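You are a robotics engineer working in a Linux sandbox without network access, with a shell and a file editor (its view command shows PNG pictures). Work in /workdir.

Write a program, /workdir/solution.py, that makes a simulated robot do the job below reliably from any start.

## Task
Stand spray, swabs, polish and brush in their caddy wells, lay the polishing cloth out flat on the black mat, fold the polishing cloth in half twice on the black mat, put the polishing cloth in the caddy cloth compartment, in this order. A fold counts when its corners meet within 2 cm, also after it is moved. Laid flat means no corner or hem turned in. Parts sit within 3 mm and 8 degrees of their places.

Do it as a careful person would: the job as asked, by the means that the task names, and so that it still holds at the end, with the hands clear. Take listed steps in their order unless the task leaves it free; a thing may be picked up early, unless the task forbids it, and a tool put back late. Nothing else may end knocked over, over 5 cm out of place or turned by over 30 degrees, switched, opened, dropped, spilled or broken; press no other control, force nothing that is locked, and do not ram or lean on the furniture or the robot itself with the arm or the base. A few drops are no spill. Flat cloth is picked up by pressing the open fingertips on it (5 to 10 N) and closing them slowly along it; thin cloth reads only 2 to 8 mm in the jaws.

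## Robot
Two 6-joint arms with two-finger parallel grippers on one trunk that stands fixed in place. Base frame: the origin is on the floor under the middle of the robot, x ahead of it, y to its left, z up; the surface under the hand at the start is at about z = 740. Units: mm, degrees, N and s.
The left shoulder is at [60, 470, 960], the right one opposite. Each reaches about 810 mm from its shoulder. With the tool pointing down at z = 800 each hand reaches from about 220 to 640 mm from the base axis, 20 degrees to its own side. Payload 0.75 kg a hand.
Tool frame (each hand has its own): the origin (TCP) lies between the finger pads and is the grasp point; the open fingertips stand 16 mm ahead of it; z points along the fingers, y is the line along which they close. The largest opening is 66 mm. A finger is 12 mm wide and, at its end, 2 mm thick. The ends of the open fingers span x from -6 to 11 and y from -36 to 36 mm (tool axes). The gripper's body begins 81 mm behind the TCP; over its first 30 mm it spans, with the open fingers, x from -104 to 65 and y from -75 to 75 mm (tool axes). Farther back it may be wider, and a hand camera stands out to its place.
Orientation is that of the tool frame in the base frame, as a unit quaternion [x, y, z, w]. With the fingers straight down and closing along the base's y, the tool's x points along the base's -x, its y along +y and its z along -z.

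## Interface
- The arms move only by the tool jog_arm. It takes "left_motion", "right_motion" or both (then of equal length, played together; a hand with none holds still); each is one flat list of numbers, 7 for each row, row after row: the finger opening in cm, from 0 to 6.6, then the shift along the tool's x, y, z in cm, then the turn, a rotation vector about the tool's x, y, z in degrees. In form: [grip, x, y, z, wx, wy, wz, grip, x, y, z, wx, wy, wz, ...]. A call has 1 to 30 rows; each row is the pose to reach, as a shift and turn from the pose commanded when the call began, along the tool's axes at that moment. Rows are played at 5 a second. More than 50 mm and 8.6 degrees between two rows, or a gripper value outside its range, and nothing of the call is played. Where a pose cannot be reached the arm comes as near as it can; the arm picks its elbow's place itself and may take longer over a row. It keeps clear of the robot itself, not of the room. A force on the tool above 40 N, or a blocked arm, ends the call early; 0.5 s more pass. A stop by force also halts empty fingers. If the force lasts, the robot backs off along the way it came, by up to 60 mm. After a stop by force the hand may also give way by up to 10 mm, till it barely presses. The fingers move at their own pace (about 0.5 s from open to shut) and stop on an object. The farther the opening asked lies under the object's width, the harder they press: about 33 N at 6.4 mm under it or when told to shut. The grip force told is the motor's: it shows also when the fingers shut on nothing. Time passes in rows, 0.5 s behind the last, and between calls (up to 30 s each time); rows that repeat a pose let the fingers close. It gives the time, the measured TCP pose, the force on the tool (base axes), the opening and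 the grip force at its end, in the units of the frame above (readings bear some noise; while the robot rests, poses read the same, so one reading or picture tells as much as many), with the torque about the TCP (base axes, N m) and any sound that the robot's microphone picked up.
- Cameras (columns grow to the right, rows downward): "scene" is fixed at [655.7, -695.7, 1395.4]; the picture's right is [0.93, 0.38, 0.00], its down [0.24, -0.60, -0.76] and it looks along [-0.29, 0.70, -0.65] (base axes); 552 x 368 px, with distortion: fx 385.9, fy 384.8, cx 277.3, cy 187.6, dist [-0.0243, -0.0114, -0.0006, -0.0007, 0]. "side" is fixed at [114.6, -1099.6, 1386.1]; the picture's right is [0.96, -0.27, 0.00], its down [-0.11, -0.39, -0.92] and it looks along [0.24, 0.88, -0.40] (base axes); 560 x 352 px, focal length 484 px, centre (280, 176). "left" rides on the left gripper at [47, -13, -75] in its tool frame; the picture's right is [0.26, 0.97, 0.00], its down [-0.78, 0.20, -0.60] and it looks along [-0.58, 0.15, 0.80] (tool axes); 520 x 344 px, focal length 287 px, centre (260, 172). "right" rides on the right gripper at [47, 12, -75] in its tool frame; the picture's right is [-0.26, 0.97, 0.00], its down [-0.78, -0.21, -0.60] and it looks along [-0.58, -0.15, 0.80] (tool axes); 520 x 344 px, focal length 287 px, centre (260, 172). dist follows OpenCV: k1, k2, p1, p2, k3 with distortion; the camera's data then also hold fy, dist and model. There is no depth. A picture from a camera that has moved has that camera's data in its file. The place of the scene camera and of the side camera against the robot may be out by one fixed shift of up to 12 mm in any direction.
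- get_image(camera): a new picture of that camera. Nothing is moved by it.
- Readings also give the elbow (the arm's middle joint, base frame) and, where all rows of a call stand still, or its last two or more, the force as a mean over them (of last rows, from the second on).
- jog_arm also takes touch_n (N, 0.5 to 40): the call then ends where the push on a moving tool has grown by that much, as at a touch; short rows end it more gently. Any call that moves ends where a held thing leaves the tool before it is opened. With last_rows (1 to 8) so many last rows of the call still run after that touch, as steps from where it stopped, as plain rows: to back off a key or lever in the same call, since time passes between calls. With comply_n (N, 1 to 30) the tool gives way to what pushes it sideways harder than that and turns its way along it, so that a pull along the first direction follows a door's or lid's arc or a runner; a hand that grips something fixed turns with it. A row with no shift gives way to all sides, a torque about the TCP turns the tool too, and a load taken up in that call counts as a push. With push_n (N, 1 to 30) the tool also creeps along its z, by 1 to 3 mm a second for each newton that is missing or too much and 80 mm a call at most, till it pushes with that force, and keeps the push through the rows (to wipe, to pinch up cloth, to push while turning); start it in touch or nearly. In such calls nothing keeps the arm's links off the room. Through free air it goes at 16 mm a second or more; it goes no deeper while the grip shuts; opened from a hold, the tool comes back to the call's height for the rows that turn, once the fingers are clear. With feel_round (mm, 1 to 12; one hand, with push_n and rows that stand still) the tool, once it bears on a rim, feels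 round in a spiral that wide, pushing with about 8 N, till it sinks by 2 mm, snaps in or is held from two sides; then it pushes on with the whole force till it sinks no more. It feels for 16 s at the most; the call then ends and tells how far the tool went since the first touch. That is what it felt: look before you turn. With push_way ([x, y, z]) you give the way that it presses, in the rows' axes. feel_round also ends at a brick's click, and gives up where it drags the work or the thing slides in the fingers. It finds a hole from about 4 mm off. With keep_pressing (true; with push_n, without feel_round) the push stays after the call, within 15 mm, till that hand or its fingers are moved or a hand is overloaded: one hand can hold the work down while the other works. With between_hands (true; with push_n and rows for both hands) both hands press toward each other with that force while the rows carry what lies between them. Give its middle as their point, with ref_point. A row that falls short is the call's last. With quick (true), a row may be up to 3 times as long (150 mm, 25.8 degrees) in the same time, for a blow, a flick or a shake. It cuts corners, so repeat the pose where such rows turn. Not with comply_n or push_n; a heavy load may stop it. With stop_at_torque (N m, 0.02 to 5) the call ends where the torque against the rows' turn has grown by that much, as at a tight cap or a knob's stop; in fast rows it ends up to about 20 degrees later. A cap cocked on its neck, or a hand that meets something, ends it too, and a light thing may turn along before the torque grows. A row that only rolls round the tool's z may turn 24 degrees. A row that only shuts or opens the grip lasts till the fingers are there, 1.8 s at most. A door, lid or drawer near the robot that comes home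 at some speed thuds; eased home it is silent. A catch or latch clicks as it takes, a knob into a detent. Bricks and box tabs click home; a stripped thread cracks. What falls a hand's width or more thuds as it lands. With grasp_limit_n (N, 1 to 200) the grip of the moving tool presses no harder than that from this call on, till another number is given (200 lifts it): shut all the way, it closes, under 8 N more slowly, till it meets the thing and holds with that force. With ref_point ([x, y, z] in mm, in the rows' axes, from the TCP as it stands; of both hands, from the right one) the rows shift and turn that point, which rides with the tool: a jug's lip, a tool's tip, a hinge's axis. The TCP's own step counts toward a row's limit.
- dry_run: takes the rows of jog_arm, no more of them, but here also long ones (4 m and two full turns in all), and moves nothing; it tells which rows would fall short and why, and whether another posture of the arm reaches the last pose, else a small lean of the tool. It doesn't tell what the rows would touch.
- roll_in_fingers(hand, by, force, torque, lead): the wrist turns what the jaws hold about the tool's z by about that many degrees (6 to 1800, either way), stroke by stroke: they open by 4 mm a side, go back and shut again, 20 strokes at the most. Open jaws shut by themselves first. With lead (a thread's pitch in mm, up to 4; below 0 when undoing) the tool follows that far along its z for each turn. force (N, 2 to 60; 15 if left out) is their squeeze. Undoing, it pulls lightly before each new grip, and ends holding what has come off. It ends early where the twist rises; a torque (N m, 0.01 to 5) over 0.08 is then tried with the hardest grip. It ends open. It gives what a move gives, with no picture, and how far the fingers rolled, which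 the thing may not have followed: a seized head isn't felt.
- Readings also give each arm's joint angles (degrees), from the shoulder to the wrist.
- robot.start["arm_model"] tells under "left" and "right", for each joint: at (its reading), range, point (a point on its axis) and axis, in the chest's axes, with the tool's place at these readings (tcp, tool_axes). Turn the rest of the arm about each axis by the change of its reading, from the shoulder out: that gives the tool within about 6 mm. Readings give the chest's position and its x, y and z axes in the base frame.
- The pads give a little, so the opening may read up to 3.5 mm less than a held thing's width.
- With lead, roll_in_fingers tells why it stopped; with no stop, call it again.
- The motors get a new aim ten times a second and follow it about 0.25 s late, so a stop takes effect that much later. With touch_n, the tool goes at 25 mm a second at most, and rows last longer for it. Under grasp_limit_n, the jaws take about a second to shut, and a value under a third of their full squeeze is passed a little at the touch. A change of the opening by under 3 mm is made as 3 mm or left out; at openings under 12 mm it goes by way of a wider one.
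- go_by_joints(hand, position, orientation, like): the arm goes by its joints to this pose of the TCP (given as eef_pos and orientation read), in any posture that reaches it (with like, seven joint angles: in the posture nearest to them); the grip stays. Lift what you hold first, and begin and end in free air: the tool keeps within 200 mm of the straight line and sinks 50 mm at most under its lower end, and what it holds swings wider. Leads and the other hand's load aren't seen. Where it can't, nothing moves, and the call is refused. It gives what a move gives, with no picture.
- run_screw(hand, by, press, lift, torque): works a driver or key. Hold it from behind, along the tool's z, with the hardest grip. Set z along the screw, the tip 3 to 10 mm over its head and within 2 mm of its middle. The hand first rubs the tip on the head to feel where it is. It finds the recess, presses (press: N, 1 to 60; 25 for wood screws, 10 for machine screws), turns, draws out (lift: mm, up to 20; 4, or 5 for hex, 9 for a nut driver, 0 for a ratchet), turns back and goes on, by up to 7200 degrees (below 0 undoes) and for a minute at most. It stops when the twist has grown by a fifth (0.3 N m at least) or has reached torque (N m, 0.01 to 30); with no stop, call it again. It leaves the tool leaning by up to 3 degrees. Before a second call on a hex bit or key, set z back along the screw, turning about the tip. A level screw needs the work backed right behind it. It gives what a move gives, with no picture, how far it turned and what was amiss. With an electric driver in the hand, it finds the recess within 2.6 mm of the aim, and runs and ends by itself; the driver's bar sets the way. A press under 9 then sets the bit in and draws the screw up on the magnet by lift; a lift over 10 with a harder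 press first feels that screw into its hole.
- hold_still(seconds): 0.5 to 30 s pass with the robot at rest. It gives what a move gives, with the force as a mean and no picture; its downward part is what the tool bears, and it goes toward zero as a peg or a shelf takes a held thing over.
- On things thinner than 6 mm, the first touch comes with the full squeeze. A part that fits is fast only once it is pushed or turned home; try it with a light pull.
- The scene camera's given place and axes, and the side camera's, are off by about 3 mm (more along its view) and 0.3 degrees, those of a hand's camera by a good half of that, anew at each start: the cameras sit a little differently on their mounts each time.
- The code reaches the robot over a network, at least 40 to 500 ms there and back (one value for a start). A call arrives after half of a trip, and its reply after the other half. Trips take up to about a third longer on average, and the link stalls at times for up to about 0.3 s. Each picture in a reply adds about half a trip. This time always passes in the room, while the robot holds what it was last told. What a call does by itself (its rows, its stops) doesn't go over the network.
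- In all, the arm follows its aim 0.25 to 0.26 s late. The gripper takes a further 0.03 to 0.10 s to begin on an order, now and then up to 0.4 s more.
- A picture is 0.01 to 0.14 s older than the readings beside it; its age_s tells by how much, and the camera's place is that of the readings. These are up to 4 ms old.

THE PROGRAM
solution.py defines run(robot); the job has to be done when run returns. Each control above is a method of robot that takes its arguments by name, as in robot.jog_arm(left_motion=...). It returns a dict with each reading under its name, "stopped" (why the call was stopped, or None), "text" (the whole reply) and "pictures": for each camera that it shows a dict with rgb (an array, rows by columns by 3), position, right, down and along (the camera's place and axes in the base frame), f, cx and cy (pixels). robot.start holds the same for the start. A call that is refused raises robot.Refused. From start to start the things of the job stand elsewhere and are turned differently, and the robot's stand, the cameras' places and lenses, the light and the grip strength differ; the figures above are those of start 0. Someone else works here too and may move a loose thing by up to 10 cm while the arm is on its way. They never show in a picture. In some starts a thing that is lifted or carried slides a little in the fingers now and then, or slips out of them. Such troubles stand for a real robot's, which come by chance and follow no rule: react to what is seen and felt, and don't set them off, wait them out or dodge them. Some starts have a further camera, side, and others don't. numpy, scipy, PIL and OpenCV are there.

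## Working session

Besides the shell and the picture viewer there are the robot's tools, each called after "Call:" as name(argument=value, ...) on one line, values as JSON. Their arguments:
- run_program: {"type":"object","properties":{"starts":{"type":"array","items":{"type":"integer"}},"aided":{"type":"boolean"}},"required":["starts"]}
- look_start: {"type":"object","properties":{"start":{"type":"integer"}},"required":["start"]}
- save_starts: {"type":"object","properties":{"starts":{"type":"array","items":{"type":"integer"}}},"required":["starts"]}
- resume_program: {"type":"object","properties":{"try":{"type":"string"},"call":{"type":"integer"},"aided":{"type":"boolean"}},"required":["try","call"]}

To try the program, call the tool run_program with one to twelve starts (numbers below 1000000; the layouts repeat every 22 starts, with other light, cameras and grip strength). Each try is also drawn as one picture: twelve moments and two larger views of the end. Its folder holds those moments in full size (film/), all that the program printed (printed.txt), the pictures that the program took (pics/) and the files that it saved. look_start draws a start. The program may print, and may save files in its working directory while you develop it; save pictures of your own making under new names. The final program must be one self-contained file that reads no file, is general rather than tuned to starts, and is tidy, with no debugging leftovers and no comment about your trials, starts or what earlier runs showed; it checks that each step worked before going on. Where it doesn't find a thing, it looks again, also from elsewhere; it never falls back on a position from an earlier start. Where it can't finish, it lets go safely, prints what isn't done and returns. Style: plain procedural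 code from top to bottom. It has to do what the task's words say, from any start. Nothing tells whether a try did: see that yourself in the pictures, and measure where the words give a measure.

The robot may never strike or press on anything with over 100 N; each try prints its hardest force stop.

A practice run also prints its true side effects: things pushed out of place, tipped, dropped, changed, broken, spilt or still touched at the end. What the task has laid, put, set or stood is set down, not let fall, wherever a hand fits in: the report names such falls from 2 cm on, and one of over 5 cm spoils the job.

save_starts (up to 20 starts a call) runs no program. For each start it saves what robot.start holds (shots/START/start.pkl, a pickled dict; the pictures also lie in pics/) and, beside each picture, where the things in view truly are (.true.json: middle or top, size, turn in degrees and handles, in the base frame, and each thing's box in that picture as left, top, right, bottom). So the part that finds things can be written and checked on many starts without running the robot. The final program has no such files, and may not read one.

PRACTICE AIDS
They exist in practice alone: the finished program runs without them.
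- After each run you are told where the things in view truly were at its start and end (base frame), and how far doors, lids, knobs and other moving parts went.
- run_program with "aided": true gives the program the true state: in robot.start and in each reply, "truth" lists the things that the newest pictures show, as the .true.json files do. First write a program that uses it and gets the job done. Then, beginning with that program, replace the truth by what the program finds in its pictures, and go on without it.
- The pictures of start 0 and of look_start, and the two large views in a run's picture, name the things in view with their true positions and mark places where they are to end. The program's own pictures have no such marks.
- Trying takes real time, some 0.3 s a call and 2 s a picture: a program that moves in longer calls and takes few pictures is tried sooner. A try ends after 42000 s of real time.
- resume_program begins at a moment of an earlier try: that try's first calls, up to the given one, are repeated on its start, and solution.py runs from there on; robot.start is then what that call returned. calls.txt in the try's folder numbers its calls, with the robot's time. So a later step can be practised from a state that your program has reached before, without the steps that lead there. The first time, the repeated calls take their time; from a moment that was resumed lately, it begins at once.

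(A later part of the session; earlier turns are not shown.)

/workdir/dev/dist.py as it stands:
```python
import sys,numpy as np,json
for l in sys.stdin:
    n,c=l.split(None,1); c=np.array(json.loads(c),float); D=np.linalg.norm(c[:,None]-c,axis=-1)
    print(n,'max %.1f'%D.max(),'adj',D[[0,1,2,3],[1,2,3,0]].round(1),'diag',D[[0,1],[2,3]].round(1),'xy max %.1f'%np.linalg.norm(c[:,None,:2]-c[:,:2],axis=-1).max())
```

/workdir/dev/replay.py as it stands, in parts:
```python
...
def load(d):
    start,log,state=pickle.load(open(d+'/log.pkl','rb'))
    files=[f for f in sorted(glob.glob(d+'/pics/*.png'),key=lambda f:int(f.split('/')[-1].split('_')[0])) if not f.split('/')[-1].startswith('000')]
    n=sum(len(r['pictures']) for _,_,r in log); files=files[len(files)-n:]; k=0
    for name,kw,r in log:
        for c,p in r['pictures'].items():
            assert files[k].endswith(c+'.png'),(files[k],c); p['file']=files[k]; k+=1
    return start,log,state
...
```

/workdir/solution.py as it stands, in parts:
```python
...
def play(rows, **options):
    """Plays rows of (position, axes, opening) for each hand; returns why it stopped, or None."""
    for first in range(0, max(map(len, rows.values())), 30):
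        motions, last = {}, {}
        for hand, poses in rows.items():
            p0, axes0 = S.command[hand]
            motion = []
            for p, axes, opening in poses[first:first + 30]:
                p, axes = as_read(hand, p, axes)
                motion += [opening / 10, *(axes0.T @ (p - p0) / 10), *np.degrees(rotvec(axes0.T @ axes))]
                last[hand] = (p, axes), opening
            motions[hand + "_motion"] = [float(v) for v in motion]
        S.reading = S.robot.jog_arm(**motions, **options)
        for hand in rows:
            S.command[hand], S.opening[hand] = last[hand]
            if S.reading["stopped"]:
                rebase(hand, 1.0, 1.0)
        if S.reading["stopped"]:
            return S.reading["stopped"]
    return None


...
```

Call:
run_program(starts=[1031,1037,1038,1039,1040,1041,1042,1043,1044,1045,1046,1047])

```text
start 1031: the program ran to its end; ended at 1019 s after 628 calls; force stops 0; side effects: none; picture: runs/063_start1031/film.png
truly, at the start (base frame, mm): spray bottle middle [314.0, 316.0, 791.0], turned 150.0 degrees; swab tube middle [447.0, 64.0, 781.0], turned 145.0 degrees; polish bottle middle [337.0, 265.0, 777.0], turned 172.0 degrees; lens brush middle [419.0, 439.0, 780.0], turned -75.0 degrees; polishing cloth middle [475.0, -132.0, 755.0], its own corners [[468.0, -16.0, 741.0], [494.0, -99.0, 741.0], [571.0, -256.0, 741.0], [387.0, -138.0, 741.0]], 35% lying open; black mat top [463.0, -87.0, 740.0], turned -95.0 degrees; caddy cloth compartment top [491.0, 217.0, 744.0], turned -95.0 degrees; disc care caddy middle [494.0, 257.0, 753.0], turned -95.0 degrees
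truly, at the end (base frame, mm): spray bottle middle [577.0, 349.0, 795.0], turned -159.0 degrees; swab tube middle [529.0, 354.0, 785.0], turned -175.0 degrees; polish bottle middle [480.0, 358.0, 781.0], turned -155.0 degrees; lens brush middle [436.0, 363.0, 784.0], turned -76.0 degrees; polishing cloth middle [500.0, 228.0, 748.0], its own corners [[428.0, 174.0, 745.0], [430.0, 160.0, 751.0], [427.0, 161.0, 749.0], [428.0, 161.0, 745.0]], 25% lying open; black mat top [463.0, -87.0, 740.0], turned -95.0 degrees; caddy cloth compartment top [491.0, 217.0, 744.0], turned -95.0 degrees; disc care caddy middle [495.0, 257.0, 753.0], turned -95.0 degrees

start 1037: the program ran to its end; ended at 881 s after 610 calls; force stops 0; side effects: none; picture: runs/063_start1037/film.png
truly, at the start (base frame, mm): spray bottle middle [476.0, 131.0, 791.0], turned -110.0 degrees; swab tube middle [308.0, 480.0, 781.0], turned 131.0 degrees; polish bottle middle [293.0, 324.0, 777.0], turned -52.0 degrees; lens brush middle [290.0, 372.0, 780.0], turned -68.0 degrees; polishing cloth middle [533.0, -57.0, 752.0], its own corners [[483.0, 46.0, 741.0], [538.0, -20.0, 741.0], [672.0, -137.0, 741.0], [425.0, -104.0, 743.0]], 38% lying open; black mat top [498.0, -31.0, 740.0], turned -85.0 degrees; caddy cloth compartment top [474.0, 273.0, 744.0], turned -85.0 degrees; disc care caddy middle [471.0, 312.0, 753.0], turned -85.0 degrees
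truly, at the end (base frame, mm): spray bottle middle [537.0, 417.0, 795.0], turned -68.0 degrees; swab tube middle [487.0, 413.0, 785.0], turned 132.0 degrees; polish bottle middle [439.0, 410.0, 781.0], turned 36.0 degrees; lens brush middle [395.0, 407.0, 784.0], turned -41.0 degrees; polishing cloth middle [476.0, 286.0, 748.0], its own corners [[416.0, 209.0, 746.0], [419.0, 206.0, 750.0], [413.0, 206.0, 748.0], [413.0, 211.0, 746.0]], 25% lying open; black mat top [498.0, -31.0, 740.0], turned -85.0 degrees; caddy cloth compartment top [474.0, 273.0, 744.0], turned -86.0 degrees; disc care caddy middle [471.0, 312.0, 753.0], turned -86.0 degrees

start 1038: the program ran to its end; ended at 843 s after 602 calls; force stops 0; side effects: none; picture: runs/063_start1038/film.png
truly, at the start (base frame, mm): spray bottle middle [294.0, 294.0, 791.0], turned 152.0 degrees; swab tube middle [308.0, 6.0, 781.0], turned 15.0 degrees; polish bottle middle [260.0, 459.0, 777.0], turned 154.0 degrees; lens brush middle [265.0, 347.0, 780.0], turned -115.0 degrees; polishing cloth middle [503.0, -26.0, 754.0], its own corners [[482.0, 83.0, 741.0], [496.0, -14.0, 742.0], [603.0, -148.0, 741.0], [393.0, -39.0, 743.0]], 34% lying open; black mat top [486.0, -12.0, 740.0], turned -83.0 degrees; caddy cloth compartment top [449.0, 292.0, 744.0], turned -83.0 degrees; disc care caddy middle [444.0, 331.0, 753.0], turned -83.0 degrees
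truly, at the end (base frame, mm): spray bottle middle [506.0, 438.0, 795.0], turned -162.0 degrees; swab tube middle [457.0, 433.0, 785.0], turned 83.0 degrees; polish bottle middle [409.0, 427.0, 781.0], turned 163.0 degrees; lens brush middle [364.0, 422.0, 784.0], turned -74.0 degrees; polishing cloth middle [453.0, 301.0, 750.0], its own corners [[395.0, 224.0, 746.0], [398.0, 226.0, 750.0], [388.0, 227.0, 748.0], [391.0, 226.0, 747.0]], 25% lying open; black mat top [486.0, -12.0, 740.0], turned -83.0 degrees; caddy cloth compartment top [449.0, 292.0, 744.0], turned -83.0 degrees; disc care caddy middle [444.0, 331.0, 753.0], turned -83.0 degrees

start 1039: the program ran to its end; ended at 1004 s after 683 calls; force stops 0; side effects: none; picture: runs/063_start1039/film.png
truly, at the start (base frame, mm): spray bottle middle [334.0, 16.0, 791.0], turned 15.0 degrees; swab tube middle [288.0, 275.0, 781.0], turned -70.0 degrees; polish bottle middle [366.0, 105.0, 777.0], turned 125.0 degrees; lens brush middle [316.0, 476.0, 780.0], turned -75.0 degrees; polishing cloth middle [453.0, -148.0, 754.0], its own corners [[407.0, -35.0, 741.0], [458.0, -112.0, 741.0], [595.0, -231.0, 741.0], [347.0, -209.0, 741.0]], 36% lying open; black mat top [413.0, -41.0, 740.0], turned -92.0 degrees; caddy cloth compartment top [422.0, 264.0, 744.0], turned -92.0 degrees; disc care caddy middle [423.0, 304.0, 753.0], turned -92.0 degrees
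truly, at the end (base frame, mm): spray bottle middle [501.0, 402.0, 795.0], turned 73.0 degrees; swab tube middle [450.0, 403.0, 785.0], turned -33.0 degrees; polish bottle middle [403.0, 404.0, 781.0], turned 173.0 degrees; lens brush middle [359.0, 406.0, 784.0], turned -78.0 degrees; polishing cloth middle [430.0, 271.0, 748.0], its own corners [[378.0, 183.0, 745.0], [365.0, 202.0, 752.0], [359.0, 203.0, 746.0], [375.0, 185.0, 747.0]], 28% lying open; black mat top [413.0, -41.0, 740.0], turned -92.0 degrees; caddy cloth compartment top [423.0, 264.0, 744.0], turned -92.0 degrees; disc care caddy middle [424.0, 304.0, 753.0], turned -92.0 degrees

start 1040: the program ran to its end; ended at 1027 s after 603 calls; force stops 0; side effects: none; picture: runs/063_start1040/film.png
truly, at the start (base frame, mm): spray bottle middle [367.0, 272.0, 791.0], turned 123.0 degrees; swab tube middle [382.0, -24.0, 781.0], turned 102.0 degrees; polish bottle middle [323.0, 417.0, 777.0], turned 171.0 degrees; lens brush middle [326.0, 362.0, 780.0], turned -81.0 degrees; polishing cloth middle [568.0, -113.0, 754.0], its own corners [[542.0, -11.0, 741.0], [581.0, -83.0, 741.0], [677.0, -224.0, 741.0], [455.0, -142.0, 741.0]], 35% lying open; black mat top [498.0, -100.0, 740.0], turned -94.0 degrees; caddy cloth compartment top [517.0, 205.0, 744.0], turned -94.0 degrees; disc care caddy middle [519.0, 244.0, 753.0], turned -94.0 degrees
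truly, at the end (base frame, mm): spray bottle middle [600.0, 339.0, 795.0], turned 152.0 degrees; swab tube middle [551.0, 342.0, 785.0], turned 163.0 degrees; polish bottle middle [503.0, 346.0, 781.0], turned -129.0 degrees; lens brush middle [457.0, 349.0, 784.0], turned -62.0 degrees; polishing cloth middle [522.0, 211.0, 750.0], its own corners [[455.0, 141.0, 746.0], [450.0, 144.0, 751.0], [448.0, 145.0, 747.0], [452.0, 142.0, 746.0]], 25% lying open; black mat top [498.0, -100.0, 740.0], turned -94.0 degrees; caddy cloth compartment top [516.0, 205.0, 744.0], turned -94.0 degrees; disc care caddy middle [519.0, 245.0, 753.0], turned -94.0 degrees

start 1041: the program ran to its end; ended at 840 s after 612 calls; force stops 0; side effects: none; picture: runs/063_start1041/film.png
truly, at the start (base frame, mm): spray bottle middle [363.0, 90.0, 791.0], turned 99.0 degrees; swab tube middle [296.0, 154.0, 781.0], turned -126.0 degrees; polish bottle middle [328.0, 336.0, 777.0], turned 17.0 degrees; lens brush middle [328.0, 419.0, 780.0], turned -91.0 degrees; polishing cloth middle [528.0, -193.0, 753.0], its own corners [[525.0, -74.0, 741.0], [539.0, -170.0, 741.0], [633.0, -315.0, 741.0], [415.0, -202.0, 741.0]], 34% lying open; black mat top [487.0, -75.0, 740.0], turned -92.0 degrees; caddy cloth compartment top [498.0, 230.0, 744.0], turned -92.0 degrees; disc care caddy middle [500.0, 270.0, 753.0], turned -92.0 degrees
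truly, at the end (base frame, mm): spray bottle middle [578.0, 366.0, 795.0], turned 147.0 degrees; swab tube middle [528.0, 369.0, 785.0], turned -76.0 degrees; polish bottle middle [480.0, 371.0, 781.0], turned 49.0 degrees; lens brush middle [436.0, 372.0, 784.0], turned -82.0 degrees; polishing cloth middle [504.0, 238.0, 750.0], its own corners [[440.0, 165.0, 747.0], [435.0, 169.0, 751.0], [432.0, 171.0, 748.0], [434.0, 167.0, 747.0]], 25% lying open; black mat top [487.0, -75.0, 740.0], turned -92.0 degrees; caddy cloth compartment top [499.0, 230.0, 744.0], turned -92.0 degrees; disc care caddy middle [500.0, 270.0, 753.0], turned -92.0 degrees

start 1042: the program ran to its end; ended at 936 s after 613 calls; force stops 0; side effects: none; picture: runs/063_start1042/film.png
truly, at the start (base frame, mm): spray bottle middle [331.0, 79.0, 791.0], turned 134.0 degrees; swab tube middle [369.0, 365.0, 781.0], turned -70.0 degrees; polish bottle middle [374.0, 301.0, 777.0], turned 165.0 degrees; lens brush middle [312.0, 407.0, 780.0], turned -84.0 degrees; polishing cloth middle [509.0, -42.0, 755.0], its own corners [[483.0, 60.0, 743.0], [514.0, -13.0, 741.0], [611.0, -158.0, 741.0], [397.0, -59.0, 743.0]], 33% lying open; black mat top [491.0, -1.0, 740.0], turned -93.0 degrees; caddy cloth compartment top [509.0, 304.0, 744.0], turned -93.0 degrees; disc care caddy middle [512.0, 344.0, 753.0], turned -93.0 degrees
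truly, at the end (base frame, mm): spray bottle middle [593.0, 438.0, 795.0], turned -172.0 degrees; swab tube middle [542.0, 443.0, 785.0], turned -15.0 degrees; polish bottle middle [495.0, 445.0, 781.0], turned -170.0 degrees; lens brush middle [450.0, 448.0, 784.0], turned -73.0 degrees; polishing cloth middle [511.0, 312.0, 751.0], its own corners [[438.0, 259.0, 745.0], [437.0, 249.0, 749.0], [435.0, 251.0, 749.0], [438.0, 250.0, 746.0]], 24% lying open; black mat top [491.0, -1.0, 740.0], turned -93.0 degrees; caddy cloth compartment top [509.0, 305.0, 744.0], turned -94.0 degrees; disc care caddy middle [512.0, 344.0, 753.0], turned -94.0 degrees

start 1043: the program ran to its end; ended at 945 s after 598 calls; force stops 0; side effects: none; picture: runs/063_start1043/film.png
truly, at the start (base frame, mm): spray bottle middle [327.0, 120.0, 791.0], turned 142.0 degrees; swab tube middle [288.0, 261.0, 781.0], turned 54.0 degrees; polish bottle middle [360.0, 430.0, 777.0], turned 46.0 degrees; lens brush middle [336.0, 306.0, 780.0], turned -128.0 degrees; polishing cloth middle [576.0, -143.0, 752.0], its own corners [[578.0, -27.0, 741.0], [567.0, -126.0, 741.0], [633.0, -312.0, 741.0], [455.0, -129.0, 741.0]], 40% lying open; black mat top [474.0, -100.0, 740.0], turned -93.0 degrees; caddy cloth compartment top [488.0, 205.0, 744.0], turned -93.0 degrees; disc care caddy middle [490.0, 245.0, 753.0], turned -93.0 degrees
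truly, at the end (base frame, mm): spray bottle middle [568.0, 340.0, 795.0], turned -169.0 degrees; swab tube middle [519.0, 343.0, 785.0], turned 51.0 degrees; polish bottle middle [471.0, 345.0, 781.0], turned 51.0 degrees; lens brush middle [426.0, 347.0, 784.0], turned -101.0 degrees; polishing cloth middle [499.0, 213.0, 748.0], its own corners [[435.0, 139.0, 746.0], [433.0, 140.0, 752.0], [430.0, 141.0, 750.0], [431.0, 140.0, 746.0]], 26% lying open; black mat top [474.0, -100.0, 740.0], turned -93.0 degrees; caddy cloth compartment top [488.0, 205.0, 744.0], turned -93.0 degrees; disc care caddy middle [490.0, 244.0, 753.0], turned -93.0 degrees

start 1044: the program ran to its end; ended at 767 s after 604 calls; force stops 0; side effects: none; picture: runs/063_start1044/film.png
truly, at the start (base frame, mm): spray bottle middle [405.0, 45.0, 791.0], turned -75.0 degrees; swab tube middle [369.0, -42.0, 781.0], turned -133.0 degrees; polish bottle middle [325.0, 430.0, 777.0], turned -161.0 degrees; lens brush middle [437.0, 420.0, 780.0], turned -86.0 degrees; polishing cloth middle [497.0, -122.0, 755.0], its own corners [[472.0, -15.0, 741.0], [507.0, -93.0, 741.0], [601.0, -238.0, 741.0], [385.0, -130.0, 741.0]], 34% lying open; black mat top [438.0, -108.0, 740.0], turned -96.0 degrees; caddy cloth compartment top [471.0, 196.0, 744.0], turned -96.0 degrees; disc care caddy middle [475.0, 235.0, 753.0], turned -96.0 degrees
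truly, at the end (base frame, mm): spray bottle middle [561.0, 326.0, 795.0], turned -29.0 degrees; swab tube middle [510.0, 331.0, 785.0], turned -81.0 degrees; polish bottle middle [463.0, 337.0, 781.0], turned -158.0 degrees; lens brush middle [418.0, 342.0, 784.0], turned -84.0 degrees; polishing cloth middle [476.0, 203.0, 750.0], its own corners [[406.0, 137.0, 745.0], [401.0, 140.0, 750.0], [398.0, 142.0, 749.0], [400.0, 141.0, 746.0]], 25% lying open; black mat top [438.0, -108.0, 740.0], turned -96.0 degrees; caddy cloth compartment top [471.0, 196.0, 744.0], turned -96.0 degrees; disc care caddy middle [475.0, 235.0, 753.0], turned -96.0 degrees

start 1045: the program ran to its end; ended at 819 s after 596 calls; force stops 0; side effects: none; picture: runs/063_start1045/film.png
truly, at the start (base frame, mm): spray bottle middle [332.0, 174.0, 791.0], turned 32.0 degrees; swab tube middle [333.0, 430.0, 781.0], turned -113.0 degrees; polish bottle middle [333.0, 301.0, 777.0], turned -166.0 degrees; lens brush middle [298.0, 376.0, 780.0], turned -84.0 degrees; polishing cloth middle [520.0, -192.0, 753.0], its own corners [[526.0, -79.0, 741.0], [533.0, -176.0, 741.0], [573.0, -352.0, 741.0], [392.0, -190.0, 741.0]], 37% lying open; black mat top [471.0, -85.0, 740.0], turned -93.0 degrees; caddy cloth compartment top [489.0, 220.0, 744.0], turned -93.0 degrees; disc care caddy middle [492.0, 260.0, 753.0], turned -93.0 degrees
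truly, at the end (base frame, mm): spray bottle middle [571.0, 354.0, 795.0], turned 76.0 degrees; swab tube middle [523.0, 358.0, 785.0], turned -145.0 degrees; polish bottle middle [474.0, 361.0, 781.0], turned -136.0 degrees; lens brush middle [429.0, 364.0, 784.0], turned -62.0 degrees; polishing cloth middle [499.0, 228.0, 748.0], its own corners [[434.0, 156.0, 746.0], [434.0, 156.0, 751.0], [430.0, 156.0, 749.0], [429.0, 158.0, 746.0]], 25% lying open; black mat top [471.0, -85.0, 740.0], turned -93.0 degrees; caddy cloth compartment top [489.0, 220.0, 744.0], turned -94.0 degrees; disc care caddy middle [492.0, 260.0, 753.0], turned -94.0 degrees

start 1046: the program ran to its end; ended at 3010 s after 1787 calls; force stops 0; side effects: none; picture: runs/063_start1046/film.png
truly, at the start (base frame, mm): spray bottle middle [338.0, 296.0, 791.0], turned -32.0 degrees; swab tube middle [366.0, -94.0, 781.0], turned -118.0 degrees; polish bottle middle [346.0, 166.0, 777.0], turned 159.0 degrees; lens brush middle [361.0, 237.0, 780.0], turned -106.0 degrees; polishing cloth middle [467.0, -124.0, 755.0], its own corners [[441.0, -15.0, 741.0], [472.0, -101.0, 741.0], [580.0, -206.0, 741.0], [351.0, -170.0, 741.0]], 32% lying open; black mat top [471.0, -124.0, 740.0], turned -97.0 degrees; caddy cloth compartment top [508.0, 179.0, 744.0], turned -97.0 degrees; disc care caddy middle [513.0, 219.0, 753.0], turned -97.0 degrees
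truly, at the end (base frame, mm): spray bottle middle [598.0, 308.0, 795.0], turned 2.0 degrees; swab tube middle [550.0, 314.0, 785.0], turned -63.0 degrees; polish bottle middle [501.0, 320.0, 781.0], turned -147.0 degrees; lens brush middle [456.0, 326.0, 784.0], turned -76.0 degrees; polishing cloth middle [479.0, -117.0, 742.0], its own corners [[403.0, 38.0, 741.0], [367.0, -251.0, 741.0], [603.0, -275.0, 741.0], [619.0, 10.0, 753.0]], 88% lying open; black mat top [471.0, -124.0, 740.0], turned -97.0 degrees; caddy cloth compartment top [508.0, 179.0, 744.0], turned -97.0 degrees; disc care caddy middle [513.0, 219.0, 753.0], turned -97.0 degrees
Not done: polishing cloth (the cloth is not folded and stowed)

start 1047: the program ran to its end; ended at 903 s after 653 calls; force stops 0; side effects: none; picture: runs/063_start1047/film.png
truly, at the start (base frame, mm): spray bottle middle [346.0, 42.0, 791.0], turned -160.0 degrees; swab tube middle [274.0, 399.0, 781.0], turned 40.0 degrees; polish bottle middle [273.0, 318.0, 777.0], turned -141.0 degrees; lens brush middle [314.0, 243.0, 780.0], turned -124.0 degrees; polishing cloth middle [583.0, -101.0, 754.0], its own corners [[564.0, 12.0, 741.0], [594.0, -72.0, 741.0], [689.0, -222.0, 741.0], [468.0, -111.0, 741.0]], 36% lying open; black mat top [480.0, -78.0, 740.0], turned -90.0 degrees; caddy cloth compartment top [482.0, 227.0, 744.0], turned -90.0 degrees; disc care caddy middle [482.0, 267.0, 753.0], turned -90.0 degrees
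truly, at the end (base frame, mm): spray bottle middle [557.0, 365.0, 795.0], turned -102.0 degrees; swab tube middle [508.0, 366.0, 785.0], turned 52.0 degrees; polish bottle middle [459.0, 366.0, 781.0], turned -104.0 degrees; lens brush middle [414.0, 366.0, 784.0], turned -82.0 degrees; polishing cloth middle [489.0, 235.0, 748.0], its own corners [[437.0, 146.0, 747.0], [421.0, 166.0, 749.0], [419.0, 169.0, 746.0], [436.0, 147.0, 750.0]], 27% lying open; black mat top [480.0, -78.0, 740.0], turned -90.0 degrees; caddy cloth compartment top [482.0, 227.0, 744.0], turned -90.0 degrees; disc care caddy middle [482.0, 266.0, 753.0], turned -90.0 degrees
```

```bash
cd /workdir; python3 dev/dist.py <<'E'
1031 [[428.0, 174.0, 745.0], [430.0, 160.0, 751.0], [427.0, 161.0, 749.0], [428.0, 161.0, 745.0]]
1037 [[416.0, 209.0, 746.0], [419.0, 206.0, 750.0], [413.0, 206.0, 748.0], [413.0, 211.0, 746.0]]
1038 [[395.0, 224.0, 746.0], [398.0, 226.0, 750.0], [388.0, 227.0, 748.0], [391.0, 226.0, 747.0]]
1039 [[378.0, 183.0, 745.0], [365.0, 202.0, 752.0], [359.0, 203.0, 746.0], [375.0, 185.0, 747.0]]
1040 [[455.0, 141.0, 746.0], [450.0, 144.0, 751.0], [448.0, 145.0, 747.0], [452.0, 142.0, 746.0]]
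1041 [[440.0, 165.0, 747.0], [435.0, 169.0, 751.0], [432.0, 171.0, 748.0], [434.0, 167.0, 747.0]]
1042 [[438.0, 259.0, 745.0], [437.0, 249.0, 749.0], [435.0, 251.0, 749.0], [438.0, 250.0, 746.0]]
1043 [[435.0, 139.0, 746.0], [433.0, 140.0, 752.0], [430.0, 141.0, 750.0], [431.0, 140.0, 746.0]]
1044 [[406.0, 137.0, 745.0], [401.0, 140.0, 750.0], [398.0, 142.0, 749.0], [400.0, 141.0, 746.0]]
1045 [[434.0, 156.0, 746.0], [434.0, 156.0, 751.0], [430.0, 156.0, 749.0], [429.0, 158.0, 746.0]]
1047 [[437.0, 146.0, 747.0], [421.0, 166.0, 749.0], [419.0, 169.0, 746.0], [436.0, 147.0, 750.0]]
E
for s in 1039 1047 1046 1031 1045; do echo $s $(ls runs/063_start$s/pics/*scene.png | sed -E 's/.*\/([0-9]+)_.*/\1/' | sort -n); done; for d in runs/063_*; do stat -c '%y %n' $d/film.png; done | cut -c12-19,36-; sed -n '/^def fold_second/,/^def fold_and_stow/p' solution.py
```

```text
1031 max 15.4 adj [15.4  3.7  4.1 13. ] diag [13.6  6.4] xy max 14.1
1037 max 8.8 adj [5.8 6.3 5.4 3.6] diag [4.7 8.8] xy max 7.8
1038 max 10.2 adj [ 5.4 10.2  3.3  4.6] diag [7.9 7.6] xy max 10.0
1039 max 27.6 adj [24.1  8.5 24.1  4.1] diag [27.6 20.3] xy max 27.6
1040 max 8.1 adj [7.7 4.6 5.1 3.2] diag [8.1 5.7] xy max 8.1
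1041 max 10.0 adj [7.5 4.7 4.6 6.3] diag [10.   4.6] xy max 10.0
1042 max 10.8 adj [10.8  2.8  4.4  9.1] diag [9.4 3.3] xy max 10.0
1043 max 6.7 adj [6.4 3.7 4.2 4.1] diag [6.7 6.3] xy max 5.4
1044 max 10.2 adj [7.7 3.7 3.7 7.3] diag [10.2  4.2] xy max 9.4
1045 max 7.3 adj [5.  4.5 3.7 5.4] diag [5.  7.3] xy max 5.4
1047 max 29.2 adj [25.7  4.7 28.1  3.3] diag [29.2 24.2] xy max 29.2
1039 000 002 235 262 301 348 376 418 468 561 601 640 674 699 724
1047 000 002 226 265 314 342 383 436 525 565 606 640 665 690
1046 000 002 232 271 307 351 407 436 487 535 580 608 649 700 746 774 824 869 897 940 985 1013 1055 1099 1127 1168 1212 1240 1282 1326 1353 1404 1448 1476 1527 1571 1608 1659 1703 1730 1771 1815
1031 000 002 237 264 303 351 380 422 474 554 594 628 670
1045 000 002 235 274 321 350 391 443 522 562 596 636
00:00:00 runs/063_start1031/film.png
00:00:00 runs/063_start1037/film.png
00:00:00 runs/063_start1038/film.png
00:00:00 runs/063_start1039/film.png
00:00:00 runs/063_start1040/film.png
00:00:00 runs/063_start1041/film.png
00:00:00 runs/063_start1042/film.png
00:00:00 runs/063_start1043/film.png
00:00:00 runs/063_start1044/film.png
00:00:00 runs/063_start1045/film.png
00:00:00 runs/063_start1046/film.png
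00:00:00 runs/063_start1047/film.png
def fold_second(cloth, box):
    """The left hand takes the spine and the right hand both layers of the open edge; returns the step's name."""
    near_right, far_right, far_left, near_left = box.corners
    spine, hem = (near_left + near_right) / 2, (far_left + far_right) / 2
    end = on_mat(max(150, 400 - on_mat(0, 0)[0]), np.clip(-41 - frame("mat")[1], -56, 84))
    grips, ends = line_grips([spine, hem], (2.7, 20.0), end, BACKWARDS - np.pi / 2)
    if not grips:
        return None
    if failure := pinch_both_layers(cloth, grips):
        return failure
    span = norm((fingertips("left") - fingertips("right"))[:2]) + 3
    grips["right"] = (grips["left"][0] + span * unit(hem - spine), *grips["right"][1:])
    xy, yaw = ends["left"][0] + (span + 8) * direction(BACKWARDS + np.pi / 2), ends["right"][1]
    ends["right"] = xy, yaw, 0.0
    drag_lay(grips, ends, BACKWARDS, QUARTER_PATH[:4])
    # the farther the hand rolls over, the less the layers stagger, and leaning lets it roll farther
    ends["right"] = xy, yaw, -0.38
    lay(ends, BACKWARDS, QUARTER_PATH[4:])
    let_go(ends, BACKWARDS, 9.5, 0.8)
    S.held = [grip[0] for grip in ends.values()]
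    return "fold2"


def square_up(cloth, box):
    """Lines up the four loose corners by nudging them from both sides, where the fingers fit, and pats them down.

    Returns the step's name, or None if no hand can get at them.
    """
    closed, _, loose, _ = box.corners
    towards = heading(closed - loose)
    xy = loose + 23 * direction(towards)
    hands = sorted(HANDS, key=lambda hand: norm(xy - SHOULDER[hand][:2]))
    grips = next(filter(None, (best_grips({hand: grip_options(hand, xy, [towards])}) for hand in hands)), None)
    off_middle = np.abs(to_frame(frame("caddy"), xy) - COMPARTMENT).max() if in_compartment(cloth) else 0.0
    if not grips or off_middle > 73:
        return None
    goals = hover(cloth, grips, OPEN, 70)
    if not goals:
        return "miss"
    if off_middle < 61:
        touch_down(goals, 3.0)
        for gap in (34.0, 26.0, 20.0):
            work_fingers(goals, gap, 3.0)
            work_fingers(goals, 60.0, 3.0)
        rise(goals, 28)
    pat_down(goals, -11 * at(direction(towards), 0))
    return "square"


def unfold(cloth, box, folds, misses):
    """Opens the last fold again: spreads the cloth from the free hem of its top layer. Returns the step's name.

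    Two layers in the jaws would stay folded, so after such a miss the hands pinch deeper and the other way round.
    """
    facing = direction(box.yaw)[0] < 0.4
    deeper = 12.5 * ((folds == 2) + 2 * (not facing) + misses)
    hold = side_hold(cloth, box, 2, 9, facing, deeper, crosswise=0.8 * (-1) ** misses,
                     thickest=2.95 if folds == 1 and misses < 2 else 9.0)
    goal = (on_mat(14 + deeper, np.clip(40 - frame("mat")[1], 0, 105)), -0.24) if folds == 2 else None
    step = spread(cloth, hold, goal)
    if step == "spread" and folds == 2:
        S.hem_way, step = goal[1] - np.pi / 2, "unfold"
    return step


def trail(points, towards):
    """The headings that a cloth takes up while it is drawn along these points."""
    headings = [towards]
    for step in np.diff(points, axis=0):
        headings.append(headings[-1] + norm(step) / 140 * np.sin(heading(step) - headings[-1]))
    return np.array(headings)


def stow(cloth, box):
    """Takes the folded cloth by its closed corner and draws it over the wall into the compartment."""
    closed, _, loose, _ = box.corners
    towards, final = heading(closed - loose), frame("caddy")[2] + np.pi / 4
    inner, opening, inward = 30.0, 40.0, -direction(towards)
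    xy = closed + (inner - opening / 2) * inward
    start = closed + inner * inward
    end = from_frame(frame("caddy"), COMPARTMENT + [68, 86] - 0.5 * inner)
    routes = []
    for x, y in product(range(-80, -20, 10), range(-160, -20, 20)):
        via = from_frame(frame("caddy"), (x, y))
        points = np.r_[np.linspace(start, via, 9), np.linspace(via, end, 9)[1:]]
        headings = trail(points, towards)
        routes.append((600 * abs(headings[-1] - final - 0.07) + norm(via - start) + norm(end - via), points, headings))
    _, points, headings = min(routes, key=lambda route: route[0])
    grips = best_grips({"left": grip_options("left", xy, [towards - np.pi / 2], final - towards, end)})
    if grips and pinch(cloth, grips, opening, 100, 4.0, 9, at(inward, 0)):
        _, yaw, lean = grips["left"]
        ends = {"left": (end, yaw + final - towards, 0.0)}
        carry([({"left": (point, yaw + now - towards, lean * ramp(k, 6, 0))},
                42 - 12 * ramp(k, 6, 8), 0.4 * ramp(k, 8, 13))
               for k, (point, now) in enumerate(zip(points, headings))], final, 60)
        let_go(ends, final, 16, 0.4)
    return bool(grips)


def is_half(cloth, box):
    return 0.44 < cloth.share < 0.56 and box.depth < 158 and 280 < box.width < 310 and box.dents.max() < 13


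def is_quarter(cloth, box):
    return 0.23 < cloth.share < 0.3 and max(box.depth, box.width) < 176 and box.dents[1:].max() < 25


def in_compartment(cloth):
    return (np.abs(to_frame(frame("caddy"), cloth.middle) - COMPARTMENT) < 45).all()


def fold_and_stow_cloth():
```

```bash
cd /workdir && cat > dev/at.py <<'E'
"""at.py out cols N run:call:half[:rank] ...: top-down hand picture after that scene call"""
import sys,glob,json,cv2,numpy as np
out,cols,N=sys.argv[1],int(sys.argv[2]),int(sys.argv[3]); tiles=[]
num=lambda p:int(p.split('/')[-1].split('_')[0])
for a in sys.argv[4:]:
    d,n,half,*rank=a.split(':'); n=int(n); half=int(half); r_,s_=d.split('_')
    P=sorted(glob.glob(f'runs/{r_}_start{s_}/pics/*.png'),key=num); opts=[]
    for p in [p for p in P if n<num(p)<=n+12][:4]:
        im=cv2.imread(p); f=im.astype(float); m=((f[...,0]-f[...,2])/(f.mean(2)+10)>0.25)&(f[...,0]>=f[...,1]-4)&(f.mean(2)>90)
        _,lab,st,ce=cv2.connectedComponentsWithStats(m.astype(np.uint8)); i=1+st[1:,4].argmax()
        c=json.load(open(p[:-3]+'json')); R=np.array([c['right'],c['down'],c['along']]); o=np.array(c['position'])
        ys,xs=np.nonzero(lab==i); r=np.c_[(xs-c['cx'])/c['f'],(ys-c['cy'])/c['f'],np.ones(len(xs))]@R; t=(742-o[2])/r[:,2]; w=o+r*t[:,None]
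        opts.append(((t**3).sum()/abs(742-o[2])/c['f']**2,im,R,o,c,(w[:,:2].min(0)+w[:,:2].max(0))/2,num(p)))
    opts.sort(key=lambda o:-o[0]); _,im,R,o,c,mid,k=opts[min(int(rank[0]) if rank else 0,len(opts)-1)]
    g=np.linspace(half,-half,N); X,Y=np.meshgrid(g+mid[0],g+mid[1],indexing='ij'); l=(np.stack([X,Y,X*0+742],-1)-o)@R.T
    t=cv2.remap(im,(l[...,0]/l[...,2]*c['f']+c['cx']).astype(np.float32),(l[...,1]/l[...,2]*c['f']+c['cy']).astype(np.float32),cv2.INTER_CUBIC).astype(np.float32)
    t=np.clip(t+1.5*(cv2.GaussianBlur(t,(0,0),1)-cv2.GaussianBlur(t,(0,0),6)),0,255).astype(np.uint8)
    cv2.putText(t,f"{s_} @{n}/{k}",(4,16),0,0.55,(0,255,255),1); tiles.append(t)
tiles+=[tiles[0]*0]*(-len(tiles)%cols)
cv2.imwrite(out,np.vstack([np.hstack(tiles[i:i+cols]) for i in range(0,len(tiles),cols)]))
E
python3 dev/at.py view/y.png 5 380 063_1039:{418:200,468:190,561:125,601:125,640:125} 063_1047:{383:200,436:190,525:125,565:125,606:125} 063_1046:{436:200,487:190,535:220,580:220,608:220} 063_1046:{649:220,700:220,746:220,774:220,824:220}; sed -n '/^HALF_PATH/,/^def fold_second/p;/^QUARTER_PATH/p' solution.py | head -230
```

```text
HALF_PATH = ((205, 160, 0), (145, 125, 0.2), (35, 25, 0.4), (0, 18, 0.6))
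QUARTER_PATH = ((195, 158, 0.7), (195, 140, 0.7), (160, 126, 0.7), (130, 106, 0.7), (85, 66, 0.8), (35, 25, 0.8),
QUARTER_PATH = ((195, 158, 0.7), (195, 140, 0.7), (160, 126, 0.7), (130, 106, 0.7), (85, 66, 0.8), (35, 25, 0.8),
                (0, 18, 0.8))
HEM, INSET, ALONG_HEM = 5.0, 23.0, 8.0
ASKEW, BACKWARDS = 0.52, 3.17


def on_mat(x, y):
    """The place x behind the nearest line of the mat on which the hands work, and y left of its middle."""
    return from_frame(frame("mat"), (max(20 - MAT_HALF[0], 242 - frame("mat")[0]) + x, y))


def best_y():
    """How far left of the mat's middle both hands work best, with the fingers clear of the caddy."""
    return np.clip(-40 - frame("mat")[1], -25, 10)


def lies_on_mat(cloth):
    return (np.abs(to_frame(frame("mat"), cloth.edge)) < MAT_HALF + 4).all()


def hem_end(corner, sign):
    """A corner as the end of the hem that leaves it anticlockwise (1) or clockwise (-1).

    Gives the point, and the headings along that hem and across it.
    """
    return corner.point, corner.bisector - sign * np.pi / 4, corner.bisector + sign * np.pi / 4


def pinch_place(point, along, across):
    """Where to pinch beside the end of a hem, and the yaws that close across the hem."""
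    return point + ALONG_HEM * direction(along) + INSET * direction(across), [along, along + np.pi]


def pull(cloth, corner, end):
    """Draws a corner over the mat to the place end; tells whether a hand could reach it."""
    for hand, sign in product(("right", "left"), (1, -1)):
        goal = within_reach(hand, end)
        turn = np.clip(0.7 * wrap(frame("mat")[2] - 0.9 - corner.bisector), -0.8, 0.8)
        grips = best_grips({hand: grip_options(hand, *pinch_place(*hem_end(corner, sign)), turn, goal)})
        if grips:
            if pinch(cloth, grips, 35.0, 45, thickest=9):
                ends = {hand: (goal, grips[hand][1] + turn, 0.0)}
                carry([(between(grips, ends, share), 25, 0) for share in (0.3, 0.6, 1)], None, 100)
                smooth_out(ends, hem_end(corner, sign)[2] + turn)
            return True
    return False


def uncurl(cloth):
    """Draws the cloth's nearest lobe away from its raised edge, so that a corner curled under there trails out.

    The edge is raised where some view shows cloth outside it. Returns the step's name, or None if there is no
    such edge within reach.
    """
    tip = cloth.edge[cloth.edge[:, 0] < cloth.edge[:, 0].min() + 22].mean(0)
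    xy = tip + 26 * unit(cloth.middle - tip)
    outside = np.fmax.reduce(cloth_layers(cloth.views, cloth.edge - 6 * cloth.inward, TABLE + 2))
    raised = cloth.edge[(outside > 0.5) & (norm(cloth.edge - tip) < 65)]
    if len(raised) < 12:
        return None
    away = unit(unit(cloth.middle - xy) + 2 * unit(xy - raised.mean(0)))
    xy = xy + 4 * away
    for hand in HANDS[::-1]:
        if grips := best_grips({hand: grip_options(hand, xy, [outward(hand, xy)])}):
            return "uncurl" if stroke(cloth, grips, {hand: 50 * at(away, 0)}) else "miss"
    return None


def make_hold(score, places, length, facing, crosswise=None, thickest=9.0):
    """Two places to lift the cloth by, anticlockwise, with the promise of laying it flat and the length between them.

    crosswise is the added cost of closing along the hem rather than across it; None rules that out.
    """
    crosswise = 0.4 if crosswise is None and not facing else crosswise
    return SimpleNamespace(score=score, places=places, length=length, facing=facing, crosswise=crosswise,
                           thickest=thickest)


def spread(cloth, hold, goal=None):
    """Lifts the cloth at two places and lays it out on the mat; returns the step's name, or None if out of reach.

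    A hem that faces the robot stays on its side. Otherwise the hands go away from the robot, so that the
    corners that hang lowest come to lie where they are best reached.
    """
    yaw = frame("mat")[2] + (0 if hold.facing else 0.15)
    middle = on_mat(25, best_y()) if hold.facing else on_mat(max(275, 545 - on_mat(0, 0)[0]), best_y() + 20)
    middle, yaw = goal or (middle, yaw)
    for hands in (HANDS,) if hold.facing else (HANDS[::-1], HANDS):
        places, options, turns, corners = dict(zip(hands, hold.places)), {}, {}, {}
        if abs(wrap(heading(places["left"][0] - places["right"][0]) - np.pi / 2)) > 1.75:
            continue
        for hand in HANDS:
            point, along, across = places[hand]
            corners[hand] = middle + SIGN[hand] * hold.length / 2 * direction(yaw + np.pi / 2)
            turns[hand] = wrap(yaw - SIGN[hand] * np.pi / 2 - along)
            options[hand] = grip_options(hand, *pinch_place(point, along, across), turns[hand], corners[hand])
            if hold.crosswise is not None:
                options[hand] += [(cost + hold.crosswise, grip) for cost, grip in
                                  grip_options(hand, *pinch_place(point, across, along), turns[hand], corners[hand])]
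        grips = best_grips(options, 23.0, (160, 285))
        if grips:
            S.held = [grip[0] for grip in grips.values()]
            if not pinch(cloth, grips, 35.0, 45, thickest=hold.thickest):
                return "miss"
            ends = {hand: (from_frame(np.r_[corners[hand], turns[hand]], xy - places[hand][0]), start + turns[hand], 0)
                    for hand, (xy, start, _) in grips.items()}
            level = best_grips({hand: grip_options(hand, xy, [end]) for hand, (xy, end, _) in ends.items()})
            way = yaw if hold.facing else yaw + np.pi
            drag_lay(grips, level or ends, way, SPREAD_PATH)
            if level:
                smooth_out(level, way)
            else:
                let_go(ends, yaw, roll=0.0)
            S.held = list(corners.values())
            return "spread" if hold.facing else "turn"
    return None


def find_holds(cloth, corners):
    """Pairs of places at which two hands might lift the cloth.

    Best are both ends of a hem, then a corner and a place along its hem, then any two tips far apart.
    """
    holds, count = [], len(cloth.edge)

    def add(weights, score, places, length):
        for weight, facing in zip(weights, (True, False)):
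            holds.append(make_hold(weight * score, places, length, facing))

    for a, b in permutations(corners, 2):
        arc, chord, places = (b.index - a.index) % count, norm(a.point - b.point), [hem_end(a, 1), hem_end(b, -1)]
        likely = np.exp(-((arc - SIDE + 8) / 40) ** 2) * ramp(chord, 130, 245) ** 2 * ramp(chord, SIDE + 20, SIDE + 8)
        add((1.6, 0.6), likely * a.quality * b.quality, places, SIDE - 3)
        if arc < count / 2 and chord > 180:
            add((0.006, 0.02), (chord / SIDE) ** 2 * (0.5 + a.quality + b.quality), places, min(chord - 15, 335))
    for corner, sign, arc in product(corners, (1, -1), range(280, 160, -22)):
        hem = cloth.edge[(corner.index + sign * np.arange(arc)) % count]
        along = heading(hem[-30] - hem[-1])
        place = (hem[-1], along, along - sign * np.pi / 2)
        innermost = pinch_place(*place)[0] + 16 * direction(place[2])
        if cv2.pointPolygonTest(cloth.edge.astype(np.float32), tuple(innermost), True) > 4:
            score = corner.quality * (arc / 280) ** 2 * ramp(norm(hem[-1] - hem[0]) / arc, 0.88, 0.97)
            add((0.07, 0.25), score, [hem_end(corner, sign), place][::sign], arc)
    return [hold for hold in holds if hold.score > 0.001]


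def side_hold(cloth, box, side, score, facing, deeper=0.0, **options):
    """A hold at the ends of the straight part of the outline's near (0) or far (2) side, or that much deeper."""
    along = heading(box.corners[side] - box.corners[side - 1])
    across = along + np.pi / 2
    onward, off = to_frame(np.r_[box.corners[side], along], cloth.edge).T
    ends = [(sign * onward - 4 * np.abs(off)).argmax() for sign in (-1, 1)]
    first, last = cloth.edge[ends] + deeper * direction(across)
    places = [(first, along, across), (last, along + np.pi, across)]
    return make_hold(score, places, min(norm(last - first), SIDE) - 3, facing, **options)


def near_side_whole(box, most):
    return box.sides[::2].min() > SIDE - 18 and max(box.hollow, *box.dents[::3]) < most


def open_up(cloth, box, last, dice):
    """Takes one step with a cloth that does not lie flat; returns its name.

    The places that were held last count for less, as they did not lead to a flat cloth. A turn has
    brought fresh corners near, so the next step spreads the cloth from there.
    """
    corners = find_corners(cloth)
    for corner in corners:
        fresh = min([ramp(norm(corner.point - xy), 40, 100) for xy in S.held], default=1)
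        corner.blunt = corner.quality < 0.5
        corner.quality = (corner.quality + 0.05) * (0.3 + 0.7 * fresh) * dice.uniform(0.8, 1)
    corners.sort(key=lambda corner: -corner.quality)
    S.held = []
    for corner in corners if last in (None, "uncurl") else []:
        inward = cloth.middle - corner.point
        if inward[0] > max(0.65 * norm(inward), 55 if last is None else 35):
            if corner.blunt and last is None and (step := uncurl(cloth)):
                return step
            if pull(cloth, corner, on_mat(55, min(to_frame(frame("mat"), corner.point)[1] + 140, 120))):
                return "pull"
    holds = find_holds(cloth, corners)
    if last == "turn" and cloth.share > 0.6:
        holds.append(side_hold(cloth, box, 0, 0.08, True))
    elif last in ("draw", "iron") and cloth.share > 0.85:
        holds.append(side_hold(cloth, box, 0, 9, near_side_whole(box, 13) and dice.random() < 0.7))
    holds.sort(key=lambda hold: -hold.score * (0.02 if last == "turn" and not hold.facing else 1))
    for hold in holds:
        if step := spread(cloth, hold):
            return step
    if any(pull(cloth, corner, on_mat(100, 0) + 0.3 * (corner.point - cloth.middle)) for corner in corners):
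        return "pull"
    raise Unfinished("the cloth lies out of reach")


def draw_flat(cloth, box):
    """Draws the cloth away by its far corners, which unrolls the near hem; tells whether there was room for it."""
    _, right, left, _ = box.corners
    along = unit(left - right)
    away = np.array([along[1], -along[0]])
    depth = to_frame(np.r_[(left + right) / 2, heading(away)], cloth.edge)[:, 0]
    near = (depth < -SIDE / 2) & (cloth.inward @ away > 0.6)
    distance = np.clip(2 * (SIDE + depth[near].max()) + 20, 40, 110) if near.any() else 110
    x, y = to_frame(frame("mat"), (left + right) / 2)
    x = next(x for x in np.arange(min(x + distance, MAT_HALF[0] - 70), -400, -4)
             if norm(from_frame(frame("mat"), (x - SIDE / 2, best_y() + SIDE / 2)) - SHOULDER["left"][:2]) < 626)
    distance = x - to_frame(frame("mat"), (left + right) / 2)[0]
    y += np.clip(best_y() - y, -distance / 3, distance / 3)
    yaw = heading(away) + np.clip(wrap(frame("mat")[2] - heading(away)), -distance / 600, distance / 600)
    goal, now = np.r_[from_frame(frame("mat"), (x, y)), yaw], np.r_[(left + right) / 2, heading(away)]
    grips, shifts = {}, {}
    for hand, back in product(HANDS, range(110, 10, -8)):
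        place = np.array([-back, SIGN[hand] * (norm(left - right) / 2 - 14)])
        start, end = from_frame(now, place), from_frame(goal, place + [0, SIGN[hand] * (SIDE - norm(left - right)) / 2])
        options = grip_options(hand, end, [outward(hand, end)])
        if options and options[0][1][2] < 0.65 and reachable(hand, *tip_pose((start, *options[0][1][1:]))):
            grips[hand], shifts[hand] = (start, *options[0][1][1:]), at(end - start, 0)
    if distance < 25 or len(grips) < 2:
        return False
    if stroke(cloth, grips, shifts):
        S.held = [xy + distance * away for xy in S.held]
    return True


def is_flat(cloth, box, slack):
    """No corner or hem is turned in, and no side falls short by more than slack."""
    return (cloth.share > 0.94 and box.hollow < 10 and box.dents.max() < 12 and box.sides.min() > SIDE - slack
            and lies_on_mat(cloth))
```

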